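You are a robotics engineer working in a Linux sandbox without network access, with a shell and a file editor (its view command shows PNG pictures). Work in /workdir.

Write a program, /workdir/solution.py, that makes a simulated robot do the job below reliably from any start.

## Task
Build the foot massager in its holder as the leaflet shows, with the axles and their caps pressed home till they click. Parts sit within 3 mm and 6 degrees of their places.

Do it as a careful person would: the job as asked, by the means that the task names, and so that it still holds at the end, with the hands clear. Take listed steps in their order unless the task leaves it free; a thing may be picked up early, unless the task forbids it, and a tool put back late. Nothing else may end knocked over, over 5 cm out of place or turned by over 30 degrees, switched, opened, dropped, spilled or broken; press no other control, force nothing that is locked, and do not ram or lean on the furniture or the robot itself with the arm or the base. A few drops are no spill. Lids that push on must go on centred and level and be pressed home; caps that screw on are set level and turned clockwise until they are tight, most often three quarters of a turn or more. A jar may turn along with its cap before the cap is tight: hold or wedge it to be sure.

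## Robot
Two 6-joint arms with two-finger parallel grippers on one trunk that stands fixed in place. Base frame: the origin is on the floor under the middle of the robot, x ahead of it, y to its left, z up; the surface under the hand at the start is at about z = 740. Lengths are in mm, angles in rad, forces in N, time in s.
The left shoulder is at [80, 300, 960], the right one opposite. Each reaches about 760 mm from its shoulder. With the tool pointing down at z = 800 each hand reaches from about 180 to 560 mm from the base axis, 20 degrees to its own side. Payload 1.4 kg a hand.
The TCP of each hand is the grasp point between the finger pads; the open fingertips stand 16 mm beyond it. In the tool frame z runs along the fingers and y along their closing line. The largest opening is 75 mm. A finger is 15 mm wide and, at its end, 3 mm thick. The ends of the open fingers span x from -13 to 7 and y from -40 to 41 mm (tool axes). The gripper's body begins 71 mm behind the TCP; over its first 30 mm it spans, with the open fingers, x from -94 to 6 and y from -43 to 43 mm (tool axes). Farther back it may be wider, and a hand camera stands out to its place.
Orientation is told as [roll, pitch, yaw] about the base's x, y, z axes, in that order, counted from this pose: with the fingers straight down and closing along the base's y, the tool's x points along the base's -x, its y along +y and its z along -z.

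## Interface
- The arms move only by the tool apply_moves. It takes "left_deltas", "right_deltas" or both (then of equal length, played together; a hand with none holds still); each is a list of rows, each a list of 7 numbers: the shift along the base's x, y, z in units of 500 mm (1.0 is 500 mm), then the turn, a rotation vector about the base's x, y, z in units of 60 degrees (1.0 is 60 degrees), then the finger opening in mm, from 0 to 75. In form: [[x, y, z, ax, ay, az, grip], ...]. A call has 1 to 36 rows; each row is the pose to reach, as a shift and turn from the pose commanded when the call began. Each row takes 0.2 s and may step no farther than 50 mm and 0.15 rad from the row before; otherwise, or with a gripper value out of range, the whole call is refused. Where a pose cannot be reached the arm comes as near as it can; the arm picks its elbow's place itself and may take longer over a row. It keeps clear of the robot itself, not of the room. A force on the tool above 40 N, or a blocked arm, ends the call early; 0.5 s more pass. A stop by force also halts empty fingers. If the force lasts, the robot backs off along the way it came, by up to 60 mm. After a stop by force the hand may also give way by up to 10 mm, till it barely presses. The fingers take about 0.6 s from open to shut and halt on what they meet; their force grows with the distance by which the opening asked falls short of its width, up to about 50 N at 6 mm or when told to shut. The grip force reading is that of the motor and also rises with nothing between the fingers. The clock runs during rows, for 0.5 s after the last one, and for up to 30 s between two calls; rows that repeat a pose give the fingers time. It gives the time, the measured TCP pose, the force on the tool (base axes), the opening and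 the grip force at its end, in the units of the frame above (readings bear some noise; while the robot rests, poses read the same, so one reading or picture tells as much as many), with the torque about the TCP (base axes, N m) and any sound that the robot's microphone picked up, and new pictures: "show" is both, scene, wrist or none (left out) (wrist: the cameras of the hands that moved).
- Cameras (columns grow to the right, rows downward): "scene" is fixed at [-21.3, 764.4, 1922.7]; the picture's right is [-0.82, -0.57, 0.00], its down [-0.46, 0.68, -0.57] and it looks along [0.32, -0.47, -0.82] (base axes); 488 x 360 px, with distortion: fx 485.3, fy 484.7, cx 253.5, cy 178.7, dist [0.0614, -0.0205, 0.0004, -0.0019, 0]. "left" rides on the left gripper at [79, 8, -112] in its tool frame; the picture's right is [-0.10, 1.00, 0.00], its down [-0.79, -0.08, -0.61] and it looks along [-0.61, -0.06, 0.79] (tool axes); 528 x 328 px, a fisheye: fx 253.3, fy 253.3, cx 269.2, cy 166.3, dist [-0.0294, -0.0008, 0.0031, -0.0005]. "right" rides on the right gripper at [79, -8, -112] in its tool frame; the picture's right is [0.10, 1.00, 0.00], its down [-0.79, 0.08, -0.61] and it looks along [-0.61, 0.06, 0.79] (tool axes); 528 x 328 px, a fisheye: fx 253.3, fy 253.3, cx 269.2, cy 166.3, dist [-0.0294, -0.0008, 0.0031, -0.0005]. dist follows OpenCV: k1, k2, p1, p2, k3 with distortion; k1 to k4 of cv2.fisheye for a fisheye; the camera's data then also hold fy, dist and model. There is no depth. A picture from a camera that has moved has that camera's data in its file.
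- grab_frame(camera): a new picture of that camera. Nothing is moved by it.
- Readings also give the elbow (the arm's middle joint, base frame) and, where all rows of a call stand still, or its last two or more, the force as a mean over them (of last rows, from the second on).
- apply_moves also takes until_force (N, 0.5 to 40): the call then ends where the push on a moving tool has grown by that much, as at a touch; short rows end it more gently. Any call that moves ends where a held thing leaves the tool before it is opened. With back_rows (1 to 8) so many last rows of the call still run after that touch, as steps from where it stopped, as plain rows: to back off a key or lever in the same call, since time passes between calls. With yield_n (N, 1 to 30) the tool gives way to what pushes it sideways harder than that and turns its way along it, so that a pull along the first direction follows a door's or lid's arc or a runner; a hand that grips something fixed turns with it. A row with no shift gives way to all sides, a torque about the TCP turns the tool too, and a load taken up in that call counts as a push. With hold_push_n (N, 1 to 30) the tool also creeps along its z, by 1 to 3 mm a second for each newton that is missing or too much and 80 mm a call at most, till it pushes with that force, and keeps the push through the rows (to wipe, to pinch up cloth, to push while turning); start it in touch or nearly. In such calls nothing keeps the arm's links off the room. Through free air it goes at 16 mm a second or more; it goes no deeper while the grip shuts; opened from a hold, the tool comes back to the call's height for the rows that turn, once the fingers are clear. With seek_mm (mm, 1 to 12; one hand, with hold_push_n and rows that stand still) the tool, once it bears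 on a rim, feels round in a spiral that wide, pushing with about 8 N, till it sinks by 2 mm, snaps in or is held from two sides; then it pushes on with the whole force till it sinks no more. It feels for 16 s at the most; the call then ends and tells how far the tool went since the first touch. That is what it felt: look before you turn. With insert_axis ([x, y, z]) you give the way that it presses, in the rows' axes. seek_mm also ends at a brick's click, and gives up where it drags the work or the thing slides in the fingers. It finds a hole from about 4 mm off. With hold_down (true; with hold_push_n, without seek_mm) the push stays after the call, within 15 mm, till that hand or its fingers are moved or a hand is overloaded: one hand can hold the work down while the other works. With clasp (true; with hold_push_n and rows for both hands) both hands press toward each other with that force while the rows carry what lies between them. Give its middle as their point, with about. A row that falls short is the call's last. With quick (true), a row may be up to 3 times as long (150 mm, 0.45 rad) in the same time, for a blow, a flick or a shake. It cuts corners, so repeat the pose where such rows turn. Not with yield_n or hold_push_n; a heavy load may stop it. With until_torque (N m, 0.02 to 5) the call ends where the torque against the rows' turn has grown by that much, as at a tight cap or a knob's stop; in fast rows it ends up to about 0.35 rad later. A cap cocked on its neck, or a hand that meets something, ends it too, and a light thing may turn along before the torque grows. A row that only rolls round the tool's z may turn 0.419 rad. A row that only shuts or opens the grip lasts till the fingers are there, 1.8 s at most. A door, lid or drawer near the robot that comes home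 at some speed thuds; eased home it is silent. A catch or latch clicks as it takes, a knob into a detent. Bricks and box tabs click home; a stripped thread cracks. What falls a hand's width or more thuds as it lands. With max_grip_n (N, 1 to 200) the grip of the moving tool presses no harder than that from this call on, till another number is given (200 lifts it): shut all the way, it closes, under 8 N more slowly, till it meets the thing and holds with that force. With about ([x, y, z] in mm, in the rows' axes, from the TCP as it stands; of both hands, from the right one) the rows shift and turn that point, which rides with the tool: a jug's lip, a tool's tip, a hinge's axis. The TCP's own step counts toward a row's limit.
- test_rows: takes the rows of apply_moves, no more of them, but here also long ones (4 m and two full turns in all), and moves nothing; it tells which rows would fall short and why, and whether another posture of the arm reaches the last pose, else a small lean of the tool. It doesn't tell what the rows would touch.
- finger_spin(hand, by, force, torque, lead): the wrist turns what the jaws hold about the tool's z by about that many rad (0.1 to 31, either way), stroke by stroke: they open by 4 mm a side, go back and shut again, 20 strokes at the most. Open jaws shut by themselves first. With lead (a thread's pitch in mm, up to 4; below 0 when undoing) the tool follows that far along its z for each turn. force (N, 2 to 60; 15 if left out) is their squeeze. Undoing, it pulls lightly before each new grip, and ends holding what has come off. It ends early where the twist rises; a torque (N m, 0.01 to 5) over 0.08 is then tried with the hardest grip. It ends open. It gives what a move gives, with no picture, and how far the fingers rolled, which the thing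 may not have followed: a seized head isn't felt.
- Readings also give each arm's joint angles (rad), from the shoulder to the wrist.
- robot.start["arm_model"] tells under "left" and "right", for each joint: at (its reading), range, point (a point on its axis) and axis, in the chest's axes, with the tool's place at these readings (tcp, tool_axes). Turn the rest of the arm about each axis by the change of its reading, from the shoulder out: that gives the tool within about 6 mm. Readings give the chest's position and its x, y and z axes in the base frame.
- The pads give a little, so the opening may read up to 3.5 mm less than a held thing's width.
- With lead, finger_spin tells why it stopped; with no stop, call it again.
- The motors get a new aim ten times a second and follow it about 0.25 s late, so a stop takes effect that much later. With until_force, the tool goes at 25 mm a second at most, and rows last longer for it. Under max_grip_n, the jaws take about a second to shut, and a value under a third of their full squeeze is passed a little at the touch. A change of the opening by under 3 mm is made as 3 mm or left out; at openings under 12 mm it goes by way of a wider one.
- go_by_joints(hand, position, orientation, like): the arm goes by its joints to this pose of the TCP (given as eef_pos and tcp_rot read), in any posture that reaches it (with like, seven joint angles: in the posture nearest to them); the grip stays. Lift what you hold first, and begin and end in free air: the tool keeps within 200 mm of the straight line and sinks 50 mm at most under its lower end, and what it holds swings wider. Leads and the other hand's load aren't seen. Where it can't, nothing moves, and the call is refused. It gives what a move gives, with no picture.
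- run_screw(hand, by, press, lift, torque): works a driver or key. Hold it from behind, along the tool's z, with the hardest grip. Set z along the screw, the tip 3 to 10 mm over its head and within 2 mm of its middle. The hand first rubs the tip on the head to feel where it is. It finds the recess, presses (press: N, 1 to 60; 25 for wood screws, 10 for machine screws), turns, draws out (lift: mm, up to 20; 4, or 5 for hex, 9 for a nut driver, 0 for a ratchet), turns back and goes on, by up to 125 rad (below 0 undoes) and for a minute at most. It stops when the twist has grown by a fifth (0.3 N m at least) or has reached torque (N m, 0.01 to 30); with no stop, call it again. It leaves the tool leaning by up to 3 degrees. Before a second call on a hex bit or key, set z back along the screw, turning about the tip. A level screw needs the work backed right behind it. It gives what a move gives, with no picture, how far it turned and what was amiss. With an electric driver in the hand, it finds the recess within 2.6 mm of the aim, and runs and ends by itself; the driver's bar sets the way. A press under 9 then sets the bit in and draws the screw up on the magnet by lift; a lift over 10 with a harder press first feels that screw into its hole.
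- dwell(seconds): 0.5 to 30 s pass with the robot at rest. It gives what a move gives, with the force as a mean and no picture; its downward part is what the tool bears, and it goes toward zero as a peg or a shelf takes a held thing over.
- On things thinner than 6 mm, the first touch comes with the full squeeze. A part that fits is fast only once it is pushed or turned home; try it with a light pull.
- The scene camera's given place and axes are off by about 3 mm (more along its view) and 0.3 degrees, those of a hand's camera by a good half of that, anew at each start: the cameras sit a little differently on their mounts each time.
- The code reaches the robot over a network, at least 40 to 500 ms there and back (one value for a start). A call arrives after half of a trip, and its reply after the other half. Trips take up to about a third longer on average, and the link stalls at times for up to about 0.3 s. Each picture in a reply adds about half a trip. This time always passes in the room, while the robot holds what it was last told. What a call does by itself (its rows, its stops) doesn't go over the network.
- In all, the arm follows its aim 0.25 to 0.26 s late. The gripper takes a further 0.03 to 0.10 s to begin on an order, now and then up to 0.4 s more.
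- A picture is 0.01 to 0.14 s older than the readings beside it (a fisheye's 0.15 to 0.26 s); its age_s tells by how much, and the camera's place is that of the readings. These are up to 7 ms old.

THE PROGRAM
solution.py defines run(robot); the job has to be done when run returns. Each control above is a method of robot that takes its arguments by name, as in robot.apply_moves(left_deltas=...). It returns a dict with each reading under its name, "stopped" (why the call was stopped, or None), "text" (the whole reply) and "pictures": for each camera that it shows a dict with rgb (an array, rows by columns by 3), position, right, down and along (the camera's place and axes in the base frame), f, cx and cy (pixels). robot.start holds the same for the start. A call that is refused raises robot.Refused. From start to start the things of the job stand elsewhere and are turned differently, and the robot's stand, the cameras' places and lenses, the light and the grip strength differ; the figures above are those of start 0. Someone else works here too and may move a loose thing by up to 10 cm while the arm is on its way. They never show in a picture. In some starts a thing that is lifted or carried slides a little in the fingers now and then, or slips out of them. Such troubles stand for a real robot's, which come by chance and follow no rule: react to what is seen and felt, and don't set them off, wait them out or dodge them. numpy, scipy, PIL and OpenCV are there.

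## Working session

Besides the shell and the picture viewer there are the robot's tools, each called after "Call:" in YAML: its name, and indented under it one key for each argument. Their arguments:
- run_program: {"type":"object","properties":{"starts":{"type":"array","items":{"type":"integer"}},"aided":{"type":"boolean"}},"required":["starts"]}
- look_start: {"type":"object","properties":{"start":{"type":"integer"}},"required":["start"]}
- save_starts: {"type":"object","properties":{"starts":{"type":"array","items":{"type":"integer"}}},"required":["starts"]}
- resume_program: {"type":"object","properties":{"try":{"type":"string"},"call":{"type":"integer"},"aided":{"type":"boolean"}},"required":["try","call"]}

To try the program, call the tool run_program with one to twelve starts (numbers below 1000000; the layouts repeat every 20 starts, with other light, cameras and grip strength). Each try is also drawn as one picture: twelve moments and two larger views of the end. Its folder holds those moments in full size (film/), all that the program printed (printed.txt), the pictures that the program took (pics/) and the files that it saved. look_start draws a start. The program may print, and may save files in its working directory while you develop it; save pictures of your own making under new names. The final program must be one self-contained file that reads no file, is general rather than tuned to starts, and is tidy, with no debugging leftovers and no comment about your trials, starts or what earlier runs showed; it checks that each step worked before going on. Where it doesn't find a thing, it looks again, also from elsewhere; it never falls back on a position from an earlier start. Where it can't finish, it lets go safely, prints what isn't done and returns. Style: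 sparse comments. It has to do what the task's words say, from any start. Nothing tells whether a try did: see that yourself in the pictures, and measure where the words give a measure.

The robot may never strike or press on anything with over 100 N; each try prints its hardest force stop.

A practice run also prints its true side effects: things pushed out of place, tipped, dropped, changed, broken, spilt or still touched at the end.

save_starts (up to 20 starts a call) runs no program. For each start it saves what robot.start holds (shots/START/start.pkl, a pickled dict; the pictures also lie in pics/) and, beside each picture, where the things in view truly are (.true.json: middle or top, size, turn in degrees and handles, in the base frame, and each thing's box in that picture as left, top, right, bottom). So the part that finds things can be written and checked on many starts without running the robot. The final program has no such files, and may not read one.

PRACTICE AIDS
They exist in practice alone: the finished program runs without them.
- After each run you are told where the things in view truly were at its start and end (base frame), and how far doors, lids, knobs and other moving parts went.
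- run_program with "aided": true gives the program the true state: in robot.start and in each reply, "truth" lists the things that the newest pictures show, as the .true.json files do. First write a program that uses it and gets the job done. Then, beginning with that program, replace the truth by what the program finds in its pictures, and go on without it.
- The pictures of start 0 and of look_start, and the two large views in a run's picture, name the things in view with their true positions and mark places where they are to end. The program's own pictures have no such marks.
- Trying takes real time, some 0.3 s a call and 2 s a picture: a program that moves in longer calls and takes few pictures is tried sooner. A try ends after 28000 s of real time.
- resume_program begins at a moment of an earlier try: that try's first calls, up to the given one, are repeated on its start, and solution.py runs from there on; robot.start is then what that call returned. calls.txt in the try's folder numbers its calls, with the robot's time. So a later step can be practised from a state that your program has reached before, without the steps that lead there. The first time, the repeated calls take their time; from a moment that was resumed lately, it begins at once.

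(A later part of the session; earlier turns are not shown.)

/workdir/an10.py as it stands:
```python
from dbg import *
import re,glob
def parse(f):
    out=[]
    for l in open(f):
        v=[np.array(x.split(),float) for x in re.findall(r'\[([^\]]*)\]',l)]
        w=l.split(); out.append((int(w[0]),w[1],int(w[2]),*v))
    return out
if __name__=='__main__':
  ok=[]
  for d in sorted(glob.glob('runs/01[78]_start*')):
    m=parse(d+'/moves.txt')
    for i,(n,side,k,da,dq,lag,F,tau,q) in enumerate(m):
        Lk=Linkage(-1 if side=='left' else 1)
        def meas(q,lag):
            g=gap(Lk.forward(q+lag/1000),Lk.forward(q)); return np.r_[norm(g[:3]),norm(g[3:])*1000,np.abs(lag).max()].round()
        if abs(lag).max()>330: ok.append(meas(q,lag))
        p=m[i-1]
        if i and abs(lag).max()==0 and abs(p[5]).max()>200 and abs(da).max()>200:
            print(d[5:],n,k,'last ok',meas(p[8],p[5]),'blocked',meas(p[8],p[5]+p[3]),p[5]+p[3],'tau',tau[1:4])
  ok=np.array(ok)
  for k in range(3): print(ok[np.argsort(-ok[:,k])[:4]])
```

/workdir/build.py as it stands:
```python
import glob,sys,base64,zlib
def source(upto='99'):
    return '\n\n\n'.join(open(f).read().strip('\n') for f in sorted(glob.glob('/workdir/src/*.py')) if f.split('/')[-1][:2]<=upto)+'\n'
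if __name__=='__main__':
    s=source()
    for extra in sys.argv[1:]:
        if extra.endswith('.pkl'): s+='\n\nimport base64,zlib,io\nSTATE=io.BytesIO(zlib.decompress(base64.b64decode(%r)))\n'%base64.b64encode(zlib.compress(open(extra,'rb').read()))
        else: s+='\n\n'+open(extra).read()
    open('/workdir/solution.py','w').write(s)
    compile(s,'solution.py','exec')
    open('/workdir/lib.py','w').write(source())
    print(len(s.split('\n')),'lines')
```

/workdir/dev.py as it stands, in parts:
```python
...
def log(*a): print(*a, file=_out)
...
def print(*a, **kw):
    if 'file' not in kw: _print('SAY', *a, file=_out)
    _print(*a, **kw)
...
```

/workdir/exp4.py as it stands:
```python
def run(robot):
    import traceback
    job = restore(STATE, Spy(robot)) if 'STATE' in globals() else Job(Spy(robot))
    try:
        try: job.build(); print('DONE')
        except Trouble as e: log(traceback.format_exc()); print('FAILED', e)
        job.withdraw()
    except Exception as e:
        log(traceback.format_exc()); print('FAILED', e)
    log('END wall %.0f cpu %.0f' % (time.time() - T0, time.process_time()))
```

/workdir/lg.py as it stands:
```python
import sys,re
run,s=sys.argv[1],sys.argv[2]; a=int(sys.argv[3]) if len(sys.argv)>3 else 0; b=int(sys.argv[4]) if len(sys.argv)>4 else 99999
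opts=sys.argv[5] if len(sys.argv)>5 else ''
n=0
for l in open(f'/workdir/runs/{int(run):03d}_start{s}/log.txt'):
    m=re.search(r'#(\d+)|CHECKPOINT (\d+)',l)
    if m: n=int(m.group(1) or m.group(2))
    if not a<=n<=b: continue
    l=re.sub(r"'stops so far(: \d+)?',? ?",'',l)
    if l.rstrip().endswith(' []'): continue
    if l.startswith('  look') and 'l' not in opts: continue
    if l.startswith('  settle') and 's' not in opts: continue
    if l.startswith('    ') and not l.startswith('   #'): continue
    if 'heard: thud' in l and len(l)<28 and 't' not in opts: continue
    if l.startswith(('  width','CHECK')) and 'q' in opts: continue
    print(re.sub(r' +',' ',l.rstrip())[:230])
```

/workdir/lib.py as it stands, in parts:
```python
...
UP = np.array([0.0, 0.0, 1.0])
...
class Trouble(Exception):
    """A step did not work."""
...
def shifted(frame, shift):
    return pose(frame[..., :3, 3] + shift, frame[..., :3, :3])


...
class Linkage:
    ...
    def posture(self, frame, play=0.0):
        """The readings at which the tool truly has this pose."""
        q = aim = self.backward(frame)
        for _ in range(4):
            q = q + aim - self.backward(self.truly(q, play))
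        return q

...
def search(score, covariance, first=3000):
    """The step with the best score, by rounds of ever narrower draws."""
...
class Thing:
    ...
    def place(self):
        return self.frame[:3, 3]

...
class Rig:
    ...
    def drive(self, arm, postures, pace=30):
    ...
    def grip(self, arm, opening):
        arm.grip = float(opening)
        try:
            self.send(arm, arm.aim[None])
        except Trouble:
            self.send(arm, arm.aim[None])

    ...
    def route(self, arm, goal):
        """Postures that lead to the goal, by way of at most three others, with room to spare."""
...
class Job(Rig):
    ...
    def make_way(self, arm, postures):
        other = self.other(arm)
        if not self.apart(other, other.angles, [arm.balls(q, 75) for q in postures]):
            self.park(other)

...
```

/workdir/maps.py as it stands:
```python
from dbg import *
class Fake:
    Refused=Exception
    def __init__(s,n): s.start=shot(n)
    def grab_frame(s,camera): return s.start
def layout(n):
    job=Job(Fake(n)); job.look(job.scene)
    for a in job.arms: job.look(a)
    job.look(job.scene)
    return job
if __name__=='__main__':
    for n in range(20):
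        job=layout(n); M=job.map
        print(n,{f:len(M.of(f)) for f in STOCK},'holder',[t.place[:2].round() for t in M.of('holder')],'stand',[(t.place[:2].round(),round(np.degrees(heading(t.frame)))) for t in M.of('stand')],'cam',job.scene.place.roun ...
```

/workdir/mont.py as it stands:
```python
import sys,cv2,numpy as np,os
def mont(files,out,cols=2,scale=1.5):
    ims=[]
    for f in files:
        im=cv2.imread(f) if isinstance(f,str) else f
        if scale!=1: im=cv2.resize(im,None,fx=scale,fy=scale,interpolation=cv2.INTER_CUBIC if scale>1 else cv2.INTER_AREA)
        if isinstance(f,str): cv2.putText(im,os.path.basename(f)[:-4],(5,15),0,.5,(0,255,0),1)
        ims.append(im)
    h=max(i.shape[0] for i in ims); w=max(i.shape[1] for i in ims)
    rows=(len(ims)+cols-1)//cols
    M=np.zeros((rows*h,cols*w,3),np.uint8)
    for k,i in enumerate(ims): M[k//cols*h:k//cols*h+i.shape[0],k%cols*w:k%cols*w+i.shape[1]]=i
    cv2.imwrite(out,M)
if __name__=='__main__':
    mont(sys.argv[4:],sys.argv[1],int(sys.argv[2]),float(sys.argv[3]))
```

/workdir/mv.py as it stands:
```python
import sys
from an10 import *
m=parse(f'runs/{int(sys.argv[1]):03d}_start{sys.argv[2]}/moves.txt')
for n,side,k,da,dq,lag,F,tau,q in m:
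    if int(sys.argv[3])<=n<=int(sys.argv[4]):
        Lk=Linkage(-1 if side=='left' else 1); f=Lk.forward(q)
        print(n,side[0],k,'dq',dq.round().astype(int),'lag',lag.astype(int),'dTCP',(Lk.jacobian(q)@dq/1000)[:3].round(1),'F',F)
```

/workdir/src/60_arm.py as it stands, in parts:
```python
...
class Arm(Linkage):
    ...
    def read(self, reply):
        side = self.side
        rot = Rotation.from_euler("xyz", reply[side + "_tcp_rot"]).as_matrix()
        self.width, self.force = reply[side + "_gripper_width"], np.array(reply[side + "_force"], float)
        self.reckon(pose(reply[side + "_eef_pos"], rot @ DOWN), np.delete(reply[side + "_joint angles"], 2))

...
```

```bash
cd /workdir; sed -n 50,100p dry.py; (time OMP_NUM_THREADS=1 python3 dry.py 0 1 2 3 4 5 6 7 8 9 > /tmp/dryA.txt 2>&1 &  OMP_NUM_THREADS=1 python3 dry.py 10 11 12 13 14 15 16 17 18 19 > /tmp/dryB.txt 2>&1; wait) 2>&1 | grep real; cat /tmp/dryA.txt /tmp/dryB.txt | cut -c1-200
```

```text
    finally: arm.load=None
    if action=='fit':
        c=job.plan.at_seat(arm,seat,inverse(hold)[None])[0][0]
        if c>1.5: text+='%d'%c
        if seat.kind in PUSH:
            m=arm.might(arm.posture(end[None]))[0]
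            if m<PUSH[seat.kind]-4: text+='(%d)'%m
        part.parent,part.local=job.holder,seat.local; seat.part=part
    else: part.parent,part.local=None,end@hold
    return text
def dry(n,shift=(0,0)):
    t0=time.process_time()
    job=exact(n); M=job.map
    for t in M.things:
        if not t.parent: t.local=shifted(t.local,np.r_[shift,0])
    if min(t.hulls()[0][:,0].min() for t in M.things)<135 or not(365<job.holder.place[0]<545 and -260<job.holder.place[1]<170): return
    out=[]
    for k in range(6):
        part=next(filter(job.plan.stranded,job.loose()),None)
        if not part: break
        at=part.place[:2].round()
        try: out.append('S%s'%at+move(job,[part],job.seat_for(part),False)+str(part.place[:2].round()))
        except Trouble as e: out.append('S!%s'%at)
    for step in job.steps:
        for seat in step[::-1]:
            text=''
            for k in range(4):
                try:
                    parts=job.loose(seat.kind)
                    if not parts: text+='?'; break
                    if len(parts)==1:
                        o=job.plan.obstacle(parts[0],job.loose())
                        if o: text+='O'+move(job,[o],job.seat_for(o),False)+'.'
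                    text+=move(job,parts,seat,True)
                    if seat.part: break
                except Trouble as e:
                    text+='!'+str(e)[:12]+str([p.place[:2].round().tolist() for p in parts]); break
            out.append(text)
        out.append('|')
    print(n,shift if any(shift) else '',' '.join(out),'%.0fs'%(time.process_time()-t0),flush=True)
if __name__=='__main__':
    for n in map(int,sys.argv[1:]): dry(n)
real	3m45.411s
0  S[502. 104.]l[380. -75.] l l l | l l l | l l r | r | l l r | l l l | l | l1 l1 r1 | 27s
1  l l r1(36) | l l l | l l r | l | l l l | l r l | l | l1 r1 l1 | 17s
2  S[308.   0.]l[455. 405.] l l r | r l l | r r r | l | l l l | r l r | r<-2> | l1 r1 ? | 24s
3  r r r | l r r | l r r | r3 | r r r | l r l | l | r1 r1 r1 | 20s
4  S[ 507. -138.]r[365. 120.] r r r | r l r | l l r | r | r l l | l r r | r | r1 l1 r1 | 22s
5  l l l | l l l | l r l | r | l l r | l l r | l | l1 l3 ? | 19s
6  r r r | r r r | r r r | r>l | r r r | r r r | r>l | r1 r1 r1 | 19s
7  r4(24) r3(28) r3(30) | l l r | l l r | l>r | l l r | l r r | l>r | l1 l1 r1 | 23s
8  l l r | l l r | l l l | l1 | l l l | l l r | l | l1 l1 r1 | 18s
9  S[505. -13.]r[ 530. -375.] l r r | l l l | l l r | r | l l l | l rl r | ll | r1 r1 l1 | 35s
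10  S[ 581. -113.]r[ 365. -225.] r r r | r r r | r r r | r>l | r r r | l r r | r1 | r1 r1 r1 | 24s
11  S[613. 141.]l[560. 360.] l l l | l l l | l l l | l1 | l l r | l r r | l1 | l1 l1 l1 | 23s
12  r1(36) r1(36) r | r r r | r r r | r>l | r l r | l l l | r>l | r1 r1 r1 | 17s
13  r r r | r r r | r r r | r1 | r r r | l l r | r | r1 r1 r1 | 14s
14  l l r | r l l | r l l | r | l l r | r l l | l | l1 r1 r1 | 19s
15  l l r | l l l | l l r | l | l l r | r rl l | l1 | l1 r1 l1 | 26s
16  l r r | l r l | l l l | l | r l r | l r l | l | l1 r1 r1 | 17s
17  l l r1(36) | l l l | l l r | r | l l r | l r r | r | l1 l1 r1 | 15s
18  r r r | r l r | r l r | l | r l r | l r r | ll | r1 r1 r3 | 25s
19  S[ 643. -144.]r[ 515. -390.] r r r | r r r | r r r | r1 | l r r | l r r | r | r1 r1 r1 | 24s
```

```bash
cd /workdir; cat > exp10.py <<'E'
# practice only: lets a carried part fall, to exercise the recovery
CAP_CALLS, CAP_WALL = 1500, 5600
_fit = Job.fit
def fit(job, arm, seat, goal):
    if not hasattr(job, 'drops'):
        rng = np.random.default_rng(int(abs(job.robot.start['left_eef_pos'][0] * 10 + job.robot.start['right_eef_pos'][1] * 1000)))
        index = lambda *families: [k for k, s in enumerate(job.seats) if s.kind.family in families]
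        job.drops = {int(rng.choice(index('roller'))): rng.choice([0.03, 0.3]), int(rng.choice(index(rng.choice(['axle', 'cap', 'cap', 'board'])))): rng.choice([0.03, 0.3])}
        log('DROPS', job.drops)
    share = job.drops.pop(job.seats.index(seat), None)
    if share is not None:
        postures = arm.posture(shifted(goal, (seat.entry + seat.hover) * UP)[None])
        job.make_way(arm, postures)
        way = job.route(arm, postures[0])
        job.drive(arm, way[:max(1, int(len(way) * share))])
        log('DROP #%d' % job.robot.n, seat, arm.load.place.round())
        job.grip(arm, arm.width + 10); job.grip(arm, 0)
        raise Trouble('let fall on purpose')
    return _fit(job, arm, seat, goal)
Job.fit = fit
E
python3 build.py dev.py exp10.py exp4.py
```

```text
2282 lines
```

Call:
run_program:
  starts: [37,38,39,49,56,55]

```text
start 37: the program ran to its end; ended at 1580 s after 855 calls; force stops 0; side effects: none; picture: runs/029_start37/film.png
truly, at the start (base frame, mm): ribbed roller middle [590.0, 69.0, 761.0], turned 74.0 degrees; knobbed roller middle [571.0, -4.0, 761.0], turned -88.0 degrees; ribbed roller middle [511.0, 487.0, 761.0], turned -21.0 degrees; knobbed roller middle [667.0, -305.0, 761.0], turned -178.0 degrees; ribbed roller middle [448.0, 252.0, 761.0], turned -107.0 degrees; knobbed roller middle [627.0, 249.0, 761.0], turned 22.0 degrees; middle rail middle [314.0, 97.0, 747.0], turned 86.0 degrees; knobbed roller middle [380.0, -249.0, 761.0], turned 157.0 degrees; ribbed roller middle [442.0, 376.0, 761.0], turned -171.0 degrees; knobbed roller middle [363.0, -318.0, 761.0], turned 155.0 degrees; ribbed roller middle [447.0, -291.0, 761.0], turned -64.0 degrees; knobbed roller middle [608.0, 146.0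, 761.0], turned 157.0 degrees; ribbed roller middle [538.0, 269.0, 761.0], turned -59.0 degrees; end board middle [325.0, 296.0, 749.0], turned 97.0 degrees; wooden axle middle [584.0, -169.0, 860.0], turned -95.0 degrees; wooden axle middle [579.0, -217.0, 860.0], turned -95.0 degrees
truly, at the end (base frame, mm): ribbed roller middle [479.0, 4.0, 925.0], turned 88.0 degrees; knobbed roller middle [479.0, 51.0, 925.0], turned -115.0 degrees; ribbed roller middle [479.0, 51.0, 883.0], turned -170.0 degrees; knobbed roller middle [479.0, 5.0, 827.0], turned -118.0 degrees; ribbed roller middle [479.0, 50.0, 827.0], turned -133.0 degrees; knobbed roller middle [480.0, 50.0, 785.0], turned -29.0 degrees; middle rail middle [479.0, 51.0, 855.0], turned 89.0 degrees; knobbed roller middle [479.0, 96.0, 883.0], turned 161.0 degrees; ribbed roller middle [479.0, 5.0, 785.0], turned 84.0 degrees; knobbed roller middle [479.0, 5.0, 883.0], turned 142.0 degrees; ribbed roller middle [479.0, 96.0, 925.0], turned -47.0 degrees; knobbed roller middle [480.0, 96.0, 827.0], turned 136.0 degrees; ribbed roller middle [480.0, 96.0, 785.0], turned -135.0 degrees; end board middle [479.0, 51.0, 955.0], turned 90.0 degrees; axle cap middle [479.0, 4.0, 973.0], turned -18.0 degrees; axle cap middle [479.0, 96.0, 973.0], turned -75.0 degrees
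Trying again: the ribbed roller is not where it was.
Trying again: let fall on purpose.
Trying again: let fall on purpose.
DONE

start 38: the program ran to its end; ended at 1623 s after 932 calls; force stops 0; side effects: none; picture: runs/029_start38/film.png
truly, at the start (base frame, mm): ribbed roller middle [321.0, -175.0, 761.0], turned 68.0 degrees; knobbed roller middle [576.0, -245.0, 761.0], turned -178.0 degrees; ribbed roller middle [567.0, -88.0, 761.0], turned -51.0 degrees; knobbed roller middle [371.0, -469.0, 761.0], turned -178.0 degrees; ribbed roller middle [393.0, 189.0, 761.0], turned -72.0 degrees; knobbed roller middle [537.0, 131.0, 761.0], turned -76.0 degrees; middle rail middle [250.0, -148.0, 747.0], turned 85.0 degrees; knobbed roller middle [276.0, -457.0, 761.0], turned 160.0 degrees; ribbed roller middle [345.0, -103.0, 761.0], turned 37.0 degrees; knobbed roller middle [524.0, -163.0, 761.0], turned -169.0 degrees; ribbed roller middle [393.0, -301.0, 761.0], turned 117.0 degrees; knobbed roller middle [243.0, 255.0, 761.0], turned 174.0 degrees; ribbed roller middle [436.0, 274.0, 761.0], turned 150.0 degrees; end board middle [269.0, 99.0, 749.0], turned -142.0 degrees; wooden axle middle [520.0, -310.0, 860.0], turned -87.0 degrees; wooden axle middle [522.0, -358.0, 860.0], turned -87.0 degrees
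truly, at the end (base frame, mm): ribbed roller middle [430.0, -101.0, 883.0], turned 98.0 degrees; knobbed roller middle [431.0, -146.0, 827.0], turned -165.0 degrees; ribbed roller middle [429.0, -55.0, 925.0], turned -72.0 degrees; knobbed roller middle [430.0, -101.0, 785.0], turned -25.0 degrees; ribbed roller middle [431.0, -147.0, 785.0], turned -65.0 degrees; knobbed roller middle [430.0, -55.0, 827.0], turned -118.0 degrees; middle rail middle [430.0, -100.0, 855.0], turned 90.0 degrees; knobbed roller middle [430.0, -54.0, 883.0], turned 179.0 degrees; ribbed roller middle [431.0, -146.0, 925.0], turned 88.0 degrees; knobbed roller middle [430.0, -101.0, 925.0], turned 141.0 degrees; ribbed roller middle [430.0, -55.0, 785.0], turned 114.0 degrees; knobbed roller middle [431.0, -147.0, 883.0], turned 118.0 degrees; ribbed roller middle [430.0, -100.0, 827.0], turned 151.0 degrees; end board middle [430.0, -100.0, 955.0], turned 90.0 degrees; axle cap middle [430.0, -147.0, 973.0], turned -160.0 degrees; axle cap middle [430.0, -101.0, 973.0], turned 8.0 degrees
Trying again: the right arm does not get to its place.
Trying again: the left arm does not get to its place.
Trying again: let fall on purpose.
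Trying again: let fall on purpose.
DONE

start 39: the program ran to its end; ended at 1341 s after 789 calls; force stops 0; side effects: none; picture: runs/029_start39/film.png
truly, at the start (base frame, mm): ribbed roller middle [244.0, -112.0, 761.0], turned 70.0 degrees; knobbed roller middle [496.0, -292.0, 761.0], turned 179.0 degrees; ribbed roller middle [579.0, 158.0, 761.0], turned -9.0 degrees; knobbed roller middle [295.0, -178.0, 761.0], turned 174.0 degrees; ribbed roller middle [484.0, 129.0, 761.0], turned -81.0 degrees; knobbed roller middle [413.0, 223.0, 761.0], turned 63.0 degrees; middle rail middle [513.0, 45.0, 747.0], turned -11.0 degrees; knobbed roller middle [628.0, -578.0, 761.0], turned 128.0 degrees; ribbed roller middle [359.0, -157.0, 761.0], turned -34.0 degrees; knobbed roller middle [365.0, -452.0, 761.0], turned -92.0 degrees; ribbed roller middle [619.0, -205.0, 761.0], turned -17.0 degrees; knobbed roller middle [585.0, 235.0, 761.0], turned -54.0 degrees; ribbed roller middle [643.0, -144.0, 761.0], turned -80.0 degrees; end board middle [345.0, 83.0, 749.0], turned -102.0 degrees; wooden axle middle [639.0, -376.0, 860.0], turned -98.0 degrees; wooden axle middle [632.0, -424.0, 860.0], turned -98.0 degrees
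truly, at the end (base frame, mm): ribbed roller middle [479.0, -104.0, 925.0], turned -122.0 degrees; knobbed roller middle [480.0, -197.0, 883.0], turned 167.0 degrees; ribbed roller middle [480.0, -150.0, 883.0], turned 19.0 degrees; knobbed roller middle [479.0, -104.0, 883.0], turned 170.0 degrees; ribbed roller middle [480.0, -104.0, 785.0], turned -59.0 degrees; knobbed roller middle [480.0, -196.0, 827.0], turned 94.0 degrees; middle rail middle [480.0, -150.0, 855.0], turned 90.0 degrees; knobbed roller middle [480.0, -104.0, 827.0], turned -135.0 degrees; ribbed roller middle [480.0, -150.0, 827.0], turned 14.0 degrees; knobbed roller middle [480.0, -150.0, 785.0], turned 68.0 degrees; ribbed roller middle [480.0, -196.0, 785.0], turned -21.0 degrees; knobbed roller middle [480.0, -150.0, 925.0], turned -127.0 degrees; ribbed roller middle [480.0, -197.0, 925.0], turned -100.0 degrees; end board middle [480.0, -149.0, 955.0], turned -90.0 degrees; axle cap middle [480.0, -196.0, 973.0], turned -45.0 degrees; axle cap middle [480.0, -104.0, 973.0], turned 63.0 degrees
Trying again: let fall on purpose.
Trying again: the left arm was held back.
Trying again: let fall on purpose.
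DONE

start 49: the program ran to its end; ended at 1512 s after 827 calls; force stops 0; side effects: none; picture: runs/029_start49/film.png
truly, at the start (base frame, mm): ribbed roller middle [576.0, 70.0, 761.0], turned 156.0 degrees; knobbed roller middle [385.0, -196.0, 761.0], turned 107.0 degrees; ribbed roller middle [469.0, 203.0, 761.0], turned -106.0 degrees; knobbed roller middle [191.0, -286.0, 761.0], turned -57.0 degrees; ribbed roller middle [225.0, 279.0, 761.0], turned 95.0 degrees; knobbed roller middle [520.0, 277.0, 761.0], turned -59.0 degrees; middle rail middle [284.0, 53.0, 747.0], turned 117.0 degrees; knobbed roller middle [252.0, -205.0, 761.0], turned -124.0 degrees; ribbed roller middle [367.0, 295.0, 761.0], turned 84.0 degrees; knobbed roller middle [505.0, -13.0, 761.0], turned 155.0 degrees; ribbed roller middle [575.0, -9.0, 761.0], turned 178.0 degrees; knobbed roller middle [332.0, 390.0, 761.0], turned 100.0 degrees; ribbed roller middle [548.0, 160.0, 761.0], turned 173.0 degrees; end board middle [288.0, 184.0, 749.0], turned 176.0 degrees; wooden axle middle [568.0, -116.0, 860.0], turned -112.0 degrees; wooden axle middle [550.0, -160.0, 860.0], turned -112.0 degrees
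truly, at the end (base frame, mm): ribbed roller middle [429.0, -46.0, 785.0], turned 138.0 degrees; knobbed roller middle [429.0, 46.0, 827.0], turned -143.0 degrees; ribbed roller middle [430.0, 0.0, 827.0], turned 151.0 degrees; knobbed roller middle [430.0, 1.0, 925.0], turned -60.0 degrees; ribbed roller middle [430.0, -46.0, 925.0], turned -25.0 degrees; knobbed roller middle [429.0, -47.0, 827.0], turned -77.0 degrees; middle rail middle [429.0, 0.0, 855.0], turned 90.0 degrees; knobbed roller middle [430.0, 0.0, 785.0], turned -102.0 degrees; ribbed roller middle [430.0, 0.0, 883.0], turned 79.0 degrees; knobbed roller middle [429.0, -46.0, 883.0], turned 135.0 degrees; ribbed roller middle [429.0, 46.0, 925.0], turned 178.0 degrees; knobbed roller middle [429.0, 46.0, 883.0], turned 93.0 degrees; ribbed roller middle [430.0, 46.0, 785.0], turned 161.0 degrees; end board middle [429.0, 0.0, 955.0], turned 90.0 degrees; axle cap middle [429.0, 46.0, 973.0], turned 113.0 degrees; axle cap middle [429.0, -46.0, 973.0], turned 59.0 degrees
Trying again: the left arm has no free way.
Trying again: the left arm has no free way.
Trying again: the axle is not where it was.
Trying again: the right arm was stopped (out of reach).
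Trying again: let fall on purpose.
Trying again: let fall on purpose.
DONE

start 56: the program ran to its end; ended at 2602 s after 1501 calls; force stops 0; side effects: fm cheek is still touched; picture: runs/029_start56/film.png
truly, at the start (base frame, mm): ribbed roller middle [626.0, 301.0, 761.0], turned -119.0 degrees; knobbed roller middle [546.0, -105.0, 761.0], turned 150.0 degrees; ribbed roller middle [294.0, -107.0, 761.0], turned 52.0 degrees; knobbed roller middle [442.0, -306.0, 761.0], turned 89.0 degrees; ribbed roller middle [482.0, 172.0, 761.0], turned 17.0 degrees; knobbed roller middle [509.0, 273.0, 761.0], turned 151.0 degrees; middle rail middle [338.0, 72.0, 747.0], turned -98.0 degrees; knobbed roller middle [324.0, -347.0, 761.0], turned -147.0 degrees; ribbed roller middle [415.0, 203.0, 761.0], turned -10.0 degrees; knobbed roller middle [557.0, -8.0, 761.0], turned -57.0 degrees; ribbed roller middle [314.0, -268.0, 761.0], turned 164.0 degrees; knobbed roller middle [567.0, 182.0, 761.0], turned 123.0 degrees; ribbed roller middle [534.0, 84.0, 761.0], turned -91.0 degrees; end board middle [312.0, 249.0, 749.0], turned -61.0 degrees; wooden axle middle [518.0, -222.0, 860.0], turned -84.0 degrees; wooden axle middle [523.0, -270.0, 860.0], turned -84.0 degrees
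truly, at the end (base frame, mm): ribbed roller middle [429.0, 50.0, 786.0], turned -144.0 degrees; knobbed roller middle [427.0, -57.0, 828.0], turned 171.0 degrees; ribbed roller middle [428.0, -50.0, 787.0], turned 88.0 degrees; knobbed roller middle [428.0, 18.0, 898.0], turned 155.0 degrees; ribbed roller middle [429.0, 9.0, 828.0], turned -16.0 degrees; knobbed roller middle [429.0, 4.0, 786.0], turned 141.0 degrees; middle rail middle [428.0, 15.0, 869.0], turned -93.0 degrees; knobbed roller middle [324.0, -347.0, 761.0], turned -147.0 degrees; ribbed roller middle [433.0, -19.0, 905.0], turned 5.0 degrees; knobbed roller middle [429.0, 63.0, 887.0], turned -54.0 degrees; ribbed roller middle [429.0, 68.0, 929.0], turned 149.0 degrees; knobbed roller middle [429.0, 55.0, 828.0], turned 29.0 degrees; ribbed roller middle [609.0, 19.0, 758.0], turned 126.0 degrees; end board middle [444.0, 16.0, 987.0], turned -77.0 degrees; wooden axle middle [429.0, 60.0, 862.0], turned 10.0 degrees; wooden axle middle [428.0, 14.0, 862.0], turned 78.0 degrees
Trying again: the knobbed roller at 98 mm over hole 3 does not go on.
Trying again: the ribbed roller at 98 mm over hole 2 does not go on.
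Trying again: the ribbed roller is not where it was.
Trying again: the ribbed roller is not where it was.
Trying again: let fall on purpose.
Trying again: the end board at 182 mm over hole 2 does not go on.
Trying again: the end board at 182 mm over hole 2 does not go on.
Trying again: the end board at 182 mm over hole 2 does not go on.
Trying again: the end board at 182 mm over hole 2 does not go on.
FAILED ABORT

start 55: the program ran to its end; ended at 293 s after 142 calls; force stops 0; side effects: none; picture: runs/029_start55/film.png
truly, at the start (base frame, mm): ribbed roller middle [368.0, 305.0, 761.0], turned 114.0 degrees; knobbed roller middle [314.0, -112.0, 761.0], turned -102.0 degrees; ribbed roller middle [326.0, 424.0, 761.0], turned -69.0 degrees; knobbed roller middle [191.0, -149.0, 761.0], turned -124.0 degrees; ribbed roller middle [421.0, 224.0, 761.0], turned -63.0 degrees; knobbed roller middle [525.0, 178.0, 761.0], turned 79.0 degrees; middle rail middle [221.0, 118.0, 747.0], turned -115.0 degrees; knobbed roller middle [406.0, -314.0, 761.0], turned -138.0 degrees; ribbed roller middle [467.0, 111.0, 761.0], turned 11.0 degrees; knobbed roller middle [379.0, -223.0, 761.0], turned 127.0 degrees; ribbed roller middle [250.0, -388.0, 761.0], turned 96.0 degrees; knobbed roller middle [352.0, 224.0, 761.0], turned 106.0 degrees; ribbed roller middle [455.0, 337.0, 761.0], turned -102.0 degrees; end board middle [221.0, 310.0, 749.0], turned -142.0 degrees; wooden axle middle [535.0, -134.0, 860.0], turned -76.0 degrees; wooden axle middle [547.0, -181.0, 860.0], turned -76.0 degrees
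truly, at the end (base frame, mm): ribbed roller middle [368.0, 305.0, 761.0], turned 114.0 degrees; knobbed roller middle [314.0, -112.0, 761.0], turned -102.0 degrees; ribbed roller middle [326.0, 424.0, 761.0], turned -69.0 degrees; knobbed roller middle [191.0, -149.0, 761.0], turned -124.0 degrees; ribbed roller middle [421.0, 224.0, 761.0], turned -63.0 degrees; knobbed roller middle [525.0, 178.0, 761.0], turned 79.0 degrees; middle rail middle [221.0, 118.0, 747.0], turned -115.0 degrees; knobbed roller middle [406.0, -314.0, 761.0], turned -138.0 degrees; ribbed roller middle [467.0, 111.0, 761.0], turned 11.0 degrees; knobbed roller middle [379.0, -223.0, 761.0], turned 127.0 degrees; ribbed roller middle [250.0, -388.0, 761.0], turned 96.0 degrees; knobbed roller middle [352.0, 224.0, 761.0], turned 106.0 degrees; ribbed roller middle [455.0, 337.0, 761.0], turned -102.0 degrees; end board middle [221.0, 310.0, 749.0], turned -142.0 degrees; wooden axle middle [379.0, 96.0, 862.0], turned -116.0 degrees; wooden axle middle [379.0, 50.0, 862.0], turned 7.0 degrees
Trying again: let fall on purpose.
Trying again: no axle is within reach.
Trying again: no axle is within reach.
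Trying again: no axle is within reach.
Trying again: no axle is within reach.
Trying again: no axle is within reach.
Trying again: no axle is within reach.
Trying again: no axle is within reach.
Trying again: no axle is within reach.
Trying again: no axle is within reach.
Trying again: no axle is within reach.
Trying again: no axle is within reach.
FAILED the axle at -14 mm over hole 1 could not be fitted
```

```bash
cd /workdir; python3 lg.py 29 56 | grep -v registered | awk '/rail/{f=1} f' | head -42 | cut -c1-190
```

```text
PLAN #346 the middle rail at 84 mm over hole 2 left [334. 76. 740.] [-0.09 -0.7 -0.71]
 width 49.2 in hand [-34.64 -0.35 59.03] [-0.7 -0.03 -0.71] 0.25
 dipped #377 [ -6.5 -0.4 -11.6] [-5.3 -0. ] F [-5.4 1.9 2.5]
 trued #380 3 [-0.3 0.3] F [-1.2 0.2 -1. ]
 seated [-0.4 0.6 -0. ]0.0 tips [-3.6 2.6] [-2.2 1.3] [-1.3 6.1]
CHECKPOINT 386 clock 729.8 wall 702 cpu 67
PLAN #387 the knobbed roller at 98 mm over hole 3 right [553. -3. 740.] [ 0.2 0.61 -0.77]
 width 36.7 in hand [12.28 -0.24 23.85] [-0.64 0. -0.77] 0.19
 dipped #417 [ 4.3 -4.5 -2. ] [ 2.3 -3.9] F [-6.2 -3. 3.1]
 dipped #427 [ 2.1 -3.4 -2.3] [ 7.5 -1.4] F [-5.3 -3.6 2.5]
 dipped #438 [10.3 -9.5 -3.5] [ 19.8 -11.7] F [-5.3 -4.2 4.9]
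 dipped #457 [ 3.9 -5.8 -6.5] [ 19.2 -15.3] F [-6.1 -4.9 5.1]
SAY Trying again: the knobbed roller at 98 mm over hole 3 does not go on.
CHECKPOINT 461 clock 856.5 wall 873 cpu 76
 dipped #474 [ 5.4 -3.6 -11.1] [ 21.4 -14.6] F [-5.6 -3.8 5.8]
 trued #488 14 [ 7. -3.8] F [-0.5 0.2 -0.5]
CHECKPOINT 490 clock 905.5 wall 960 cpu 78
 MAP #491 +end[581. 393.]
PLAN #491 the ribbed roller at 98 mm over hole 2 right [410. 207. 740.] [ 0.56 0.43 -0.71]
 MAP #494 -end[581. 393.]
 width 36.5 in hand [14.54 -0.57 21.01] [-0.7 -0.01 -0.72] 0.63
 dipped #519 [ 6. -3.5 1.6] [18.4 -0.9] F [-5. -3.4 4.1]
 dipped #537 [ 2.7 -0.8 -2.1] [26.8 7.8] F [-5.3 -3.3 3.7]
 dipped #548 [ 8.7 -3.7 -3.6] [35.1 5.2] F [-5.1 -3.1 5.4]
 dipped #560 [ 4.9 -3.2 -4.5] [34.6 4.9] F [-5.5 -2.6 5.8]
SAY Trying again: the ribbed roller at 98 mm over hole 2 does not go on.
CHECKPOINT 564 clock 1027.7 wall 1120 cpu 89
 dipped #580 [ 6.1 -2. -5.4] [36.2 5.7] F [-5.6 -3.5 5.1]
 dipped #591 [ 3.1 -3.2 -3.8] [33.7 4.4] F [-5.1 -2.5 2.8]
 dipped #603 [ 4.6 -2.4 -18. ] [35.4 6.5] F [-1.2 -1.5 3.3]
 trued #617 14 [9. 5.2] F [-0.1 0.8 -0.2]
CHECKPOINT 619 clock 1114.4 wall 1284 cpu 94
 MAP #620 +end[551. 315.] +kno[300. 107.]
PLAN #620 the knobbed roller at 98 mm over hole 1 left [300. 107. 740.] [-0.2 -0.61 -0.77]
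 width 35.5 in hand [15.6 -1.67 26.29] [-0.64 -0.01 -0.76] 0.26
 dipped #659 [ 0.9 0. -17.6] [25.1 22.2] F [-0.7 1. 0.9]
 trued #668 9 [ 1.5 -0.3] F [0.4 0.1 0.9]
 seated [ 4.4 2.4 -0.1]0.2 [ 8. -0.9 0.3]0.0 [ 7.8 -2. 0.5]0.0 tips [7. 3.] [11.3 -1.1] [10.8 -1.8]
CHECKPOINT 674 clock 1213.4 wall 1389 cpu 102
PLAN #675 the ribbed roller at 140 mm over hole 3 left [ 311. -264. 740.] [ 0.31 -0.7 -0.64]
 width 36.7 in hand [19.21 -1.84 19.07] [-0.77 0. -0.63] 0.62
 dipped #707 [ 0.6 -0. -19.2] [18.7 -3.9] F [-3.9 0.7 -0.7]
```

View /workdir/runs/029_start56/film.png

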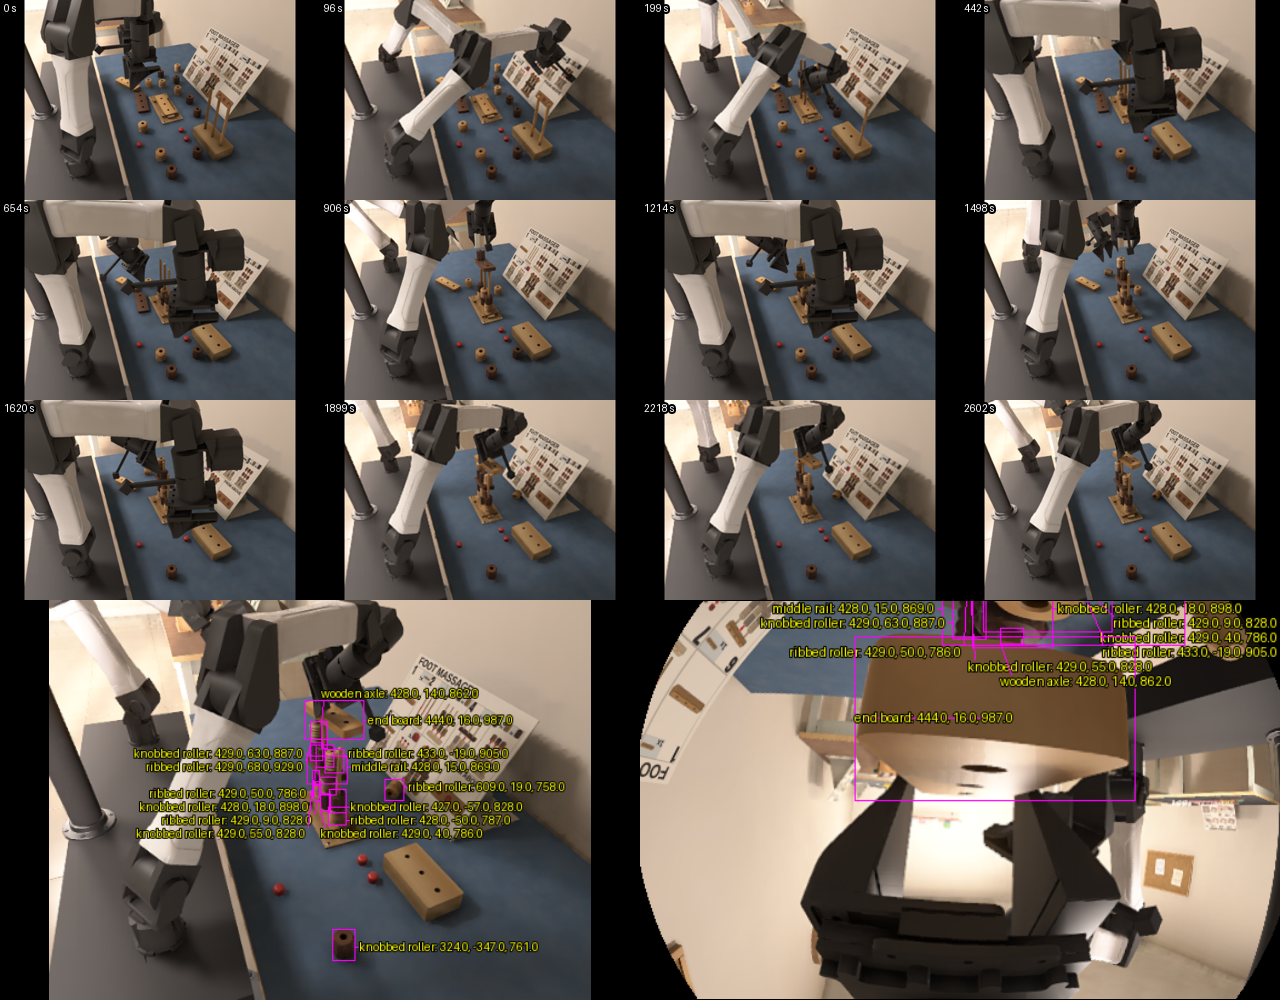

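```bash
cd /workdir; python3 lg.py 29 56 335 386 lst | cut -c1-170; python3 mv.py 29 56 372 384 | cut -c1-150; ls runs/029_start56/o3[4-8]*
```

```text
 dipped #335 [ 0.6 -0.4 -21. ] [1.5 1. ] F [-2.9 -1.7 -2.1]
 settle #339 4 4 calls [-0.2 -2.1 0.3 1.3 -2.4 -0. ] -> [ 0.3 0.4 3.4 1.7 -1.7 0.2]
 trued #339 4 [-1.2 1.1] F [ 0.4 -0.3 -2.2]
 #340 ['heard: thud']
 look #345 left moved [-0.3 0.2 0.2] 0.10deg sup 9999907900097999888996 0.4s
 seated [-1. 0.4 0. ]0.9 [0.8 0.2 0.4]0.8 [1. 1.6 0.1]0.9 tips [-2.2 0.9] [ 2. -0.4] [1.8 2.1]
CHECKPOINT 345 clock 652.9 wall 622 cpu 60
 look #346 scene moved [-0. -0. -0.] 0.00deg sup 83990000099009006000900 0.3s
PLAN #346 the middle rail at 84 mm over hole 2 left [334. 76. 740.] [-0.09 -0.7 -0.71]
 look #348 left moved [-0.6 -1.3 0.4] 0.35deg sup 99690008969039000400081 0.4s
 look #350 left moved [ 0.6 -0.5 0.4] 0.10deg sup 99270006946009000000070 0.3s
 settle #353 1 1 calls [ 4.8 -0.6 2.1 -0.3 -1.3 0.1] -> [ 1. -0.5 1. -0.1 -0.4 -0.1]
 look #355 left moved [ 0.6 -0.1 -0.2] 0.07deg sup 98200004056036000000000 load [-34.6 -0.3 59. ] [-40. -1.5 -40.6] 0.25 0.3s
 width 49.2 in hand [-34.64 -0.35 59.03] [-0.7 -0.03 -0.71] 0.25
 look #361 left moved [-0.1 0.3 -0. ] 0.14deg sup 9599579990993599095 load [-34.9 -0.1 58.6] [-40.1 -0.3 -40.5] 0.58 0.7s
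 look #361 right moved [-0.3 0.4 -0.1] 0.35deg sup 959957999009935990945 0.7s
 look #365 left moved [-0.9 -0.8 -0.3] 0.16deg sup 99994799803990499094 load [-35. -0.1 58.8] [-40.1 -0.3 -40.5] 1.00 0.7s
 look #365 right moved [ 0.1 -0. 0. ] 0.03deg sup 999947998039904990934 0.8s
 settle #372 7 7 calls [ 3.5 -0.8 3.8 -0.5 -1.3 0.1] -> [ 0.4 0.1 0.2 -0.5 -0.1 0. ]
 look #374 left moved [ 0.5 0.6 -0. ] 0.15deg sup 99995799900994499094 load [-34.9 -0.1 58.8] [-40.1 -0.3 -40.5] 0.96 0.6s
 look #374 right moved [-0. -0. -0.] 0.02deg sup 999957999009944990954 0.6s
 settle #374 0 0 calls [-0.2 -0.6 0.3 -0.5 -0. -0. ] -> [-0.2 -0.6 0.3 -0.5 -0. -0. ]
 dipped #377 [ -6.5 -0.4 -11.6] [-5.3 -0. ] F [-5.4 1.9 2.5]
 settle #380 3 3 calls [-1. 4.9 -0. 1.4 -2.9 -0.2] -> [-0.1 0.2 -2.6 0.4 -1.2 0.1]
 trued #380 3 [-0.3 0.3] F [-1.2 0.2 -1. ]
 look #386 left moved [-0.6 -1.1 0.1] 0.20deg sup 9009679905799999788992 0.5s
 seated [-0.4 0.6 -0. ]0.0 tips [-3.6 2.6] [-2.2 1.3] [-1.3 6.1]
CHECKPOINT 386 clock 729.8 wall 702 cpu 67
372 l 5 dq [ 0 -6  0 -1  0  0] lag [ 0 -1  0 -2  0  0] dTCP [ 0.1 -0.1  2.5] F [ 1.4 -0.1  0.3]
375 l 6 dq [-1 17  4 -2 -6 -1] lag [ 1 34 -4  2  6  1] dTCP [-0.  -0.4 -7.8] F [-2.8  1.7  1. ]
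376 l 4 dq [ -1  30  -5  -2 -24   0] lag [ 2 36  1  4 30  1] dTCP [ 0.3 -3.7 -9.1] F [-5.3  1.4  1.5]
377 l 3 dq [ -2  23  -9  -2 -21   0] lag [ 3 36 10  6 51  2] dTCP [ 1.4 -3.1 -4.9] F [-5.4  1.9  2.5]
378 l 5 dq [  1 -10  -2   2  12 -17] lag [-1 -5 13 -2  8  3] dTCP [1.3 1.4 3.9] F [ 3.2 -0.4  1.4]
379 l 5 dq [-2 -6  2  0 12  0] lag [ 2 -6 11  0  8  0] dTCP [0.9 2.5 0.9] F [ 1.5 -1.2  1.1]
380 l 5 dq [-1 -9 12 -1 -2 -2] lag [1 3 1 1 3 2] dTCP [-2.3  1.2  0.1] F [-1.2  0.2 -1. ]
381 l 1 dq [ 0  0 -1  0  0  0] lag [1 3 2 0 3 1] dTCP [ 0.2 -0.1  0.2] F [-2.1  0.4 -0.9]
382 l 5 dq [   0   17 -194  178    0    0] lag [ -2  27 -28  32   0  -1] dTCP [-3.9  1.3 41.9] F [-7.5  1.9 -2.7]
383 r 16 dq [-1240   122 -1198  2117  -343 -1805] lag [ -4  16 -21  21 -21 -21] dTCP [-413.  -198.5  251. ] F [-3.   2.  -3.7]
384 l 14 dq [  388  -495  1148 -1217   925  1683] lag [ 11 -22  11 -33  28  25] dTCP [-93.   10.9 -31.7] F [ 3.5 -2.3  0. ]
runs/029_start56/o345_left.jpg
runs/029_start56/o346_scene.jpg
runs/029_start56/o348_left.jpg
runs/029_start56/o350_left.jpg
runs/029_start56/o355_left.jpg
runs/029_start56/o361_left.jpg
runs/029_start56/o361_right.jpg
runs/029_start56/o365_left.jpg
runs/029_start56/o365_right.jpg
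runs/029_start56/o374_left.jpg
runs/029_start56/o374_right.jpg
runs/029_start56/o386_left.jpg
runs/029_start56/o387_scene.jpg
runs/029_start56/o389_right.jpg
```

```bash
cd /workdir/runs/029_start56; python3 ../../mont.py /workdir/v/m.png 2 0.75 o374_left.jpg o374_right.jpg o386_left.jpg o345_left.jpg
```

```text
(no output)
```

View /workdir/v/m.png

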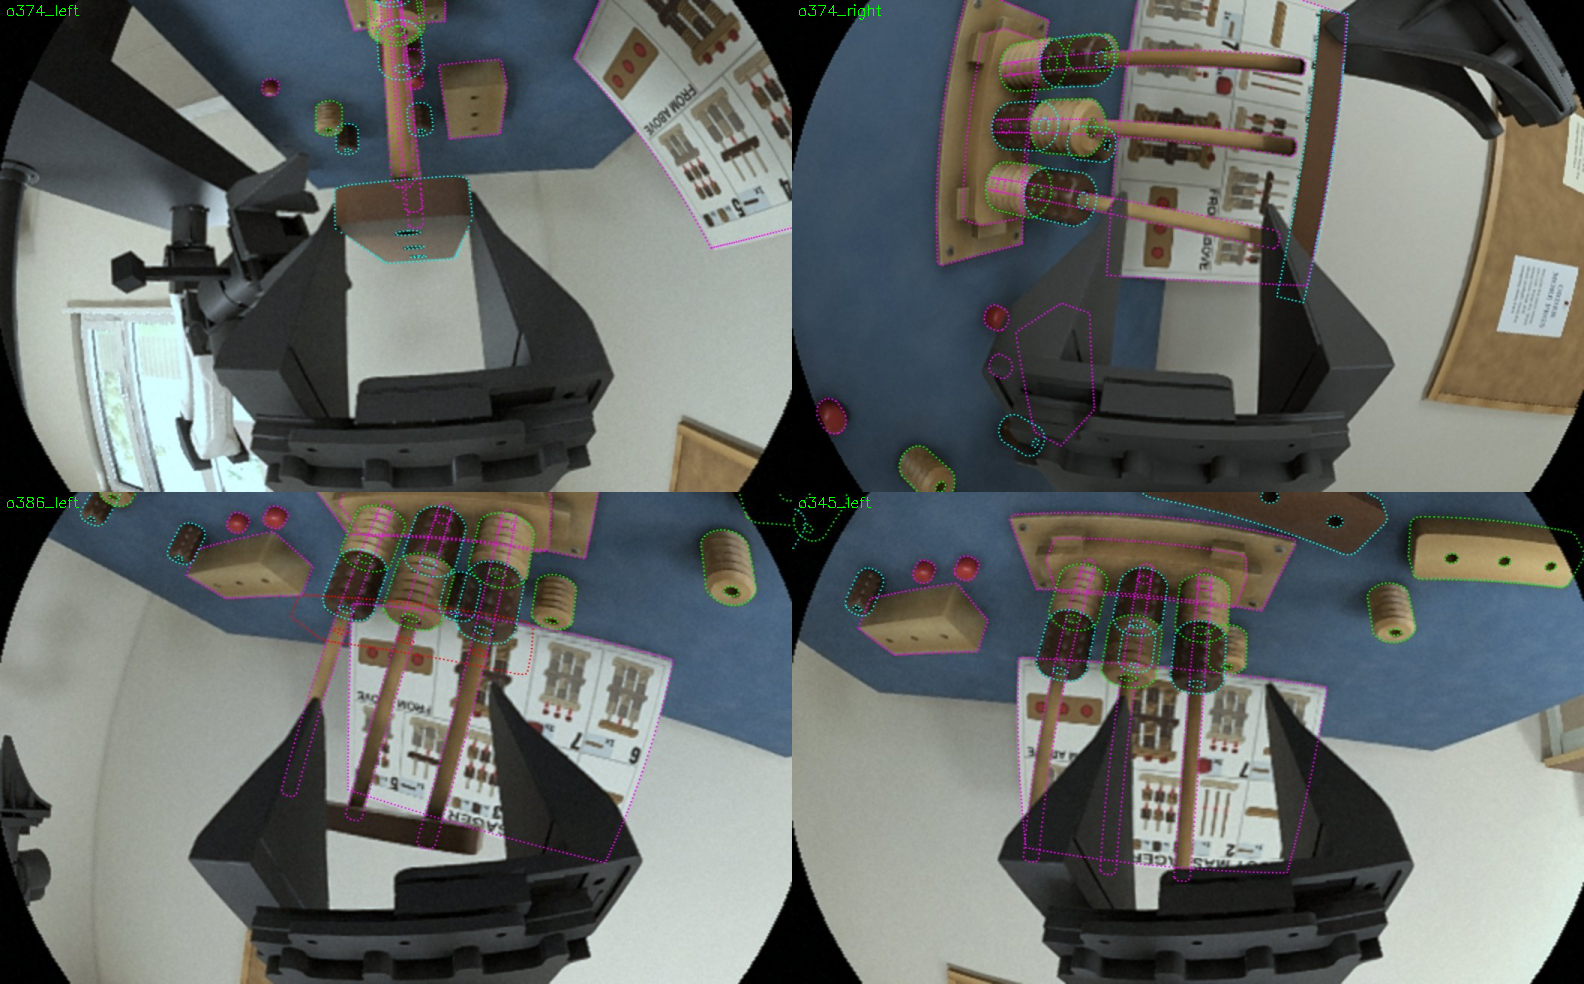

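```bash
cd /workdir; cat > t17.py <<'E'
import glob,re,numpy as np,collections
sup=collections.defaultdict(list)
for d in sorted(glob.glob('runs/02[5689]_start*')):
    L=open(d+'/log.txt').read().split('\n'); tips=None; cur=None; out=[]
    for l in L:
        if l.startswith('PLAN'):
            m=re.search(r'the (.*?) at (-?\d+) mm',l); cur=(m.group(1),int(m.group(2)))
            if cur[0]=='middle rail' and tips is not None and not out:
                t=tips-tips.mean(0); t[:,1]-=np.array([-1,0,1])*(t[2,1]-t[0,1])/2
                out.append('res x %s y %.1f'%(t[:,0].round(1),t[1,1]))
        if l.startswith('  dipped') and cur and cur[0] in('middle rail','end board'):
            v=re.findall(r'\[(.*?)\]',l); out.append(cur[0][0]+' %s/%s'%(','.join(v[0].split()),v[2].split()[2]))
        if l.startswith('  seated') and cur:
            s=[float(x) for x in re.findall(r'\](\d\.\d)',l)]; sup[cur[1]]+=s
            if 'tips' in l: tips=np.array([[float(x) for x in v.split()] for v in re.findall(r'\[(.*?)\]',l.split('tips')[1])])
    print(d[5:].replace('_start',' '),' '.join(out)[:150])
for k in sorted(sup): print(k,np.sort(sup[k])[:14])
E
python3 t17.py
```

```text
Traceback (most recent call last):
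  File "/workdir/t17.py", line 12, in <module>
    v=re.findall(r'\[(.*?)\]',l); out.append(cur[0][0]+' %s/%s'%(','.join(v[0].split()),v[2].split()[2]))
                                                                                        ~^^^
IndexError: list index out of range
```

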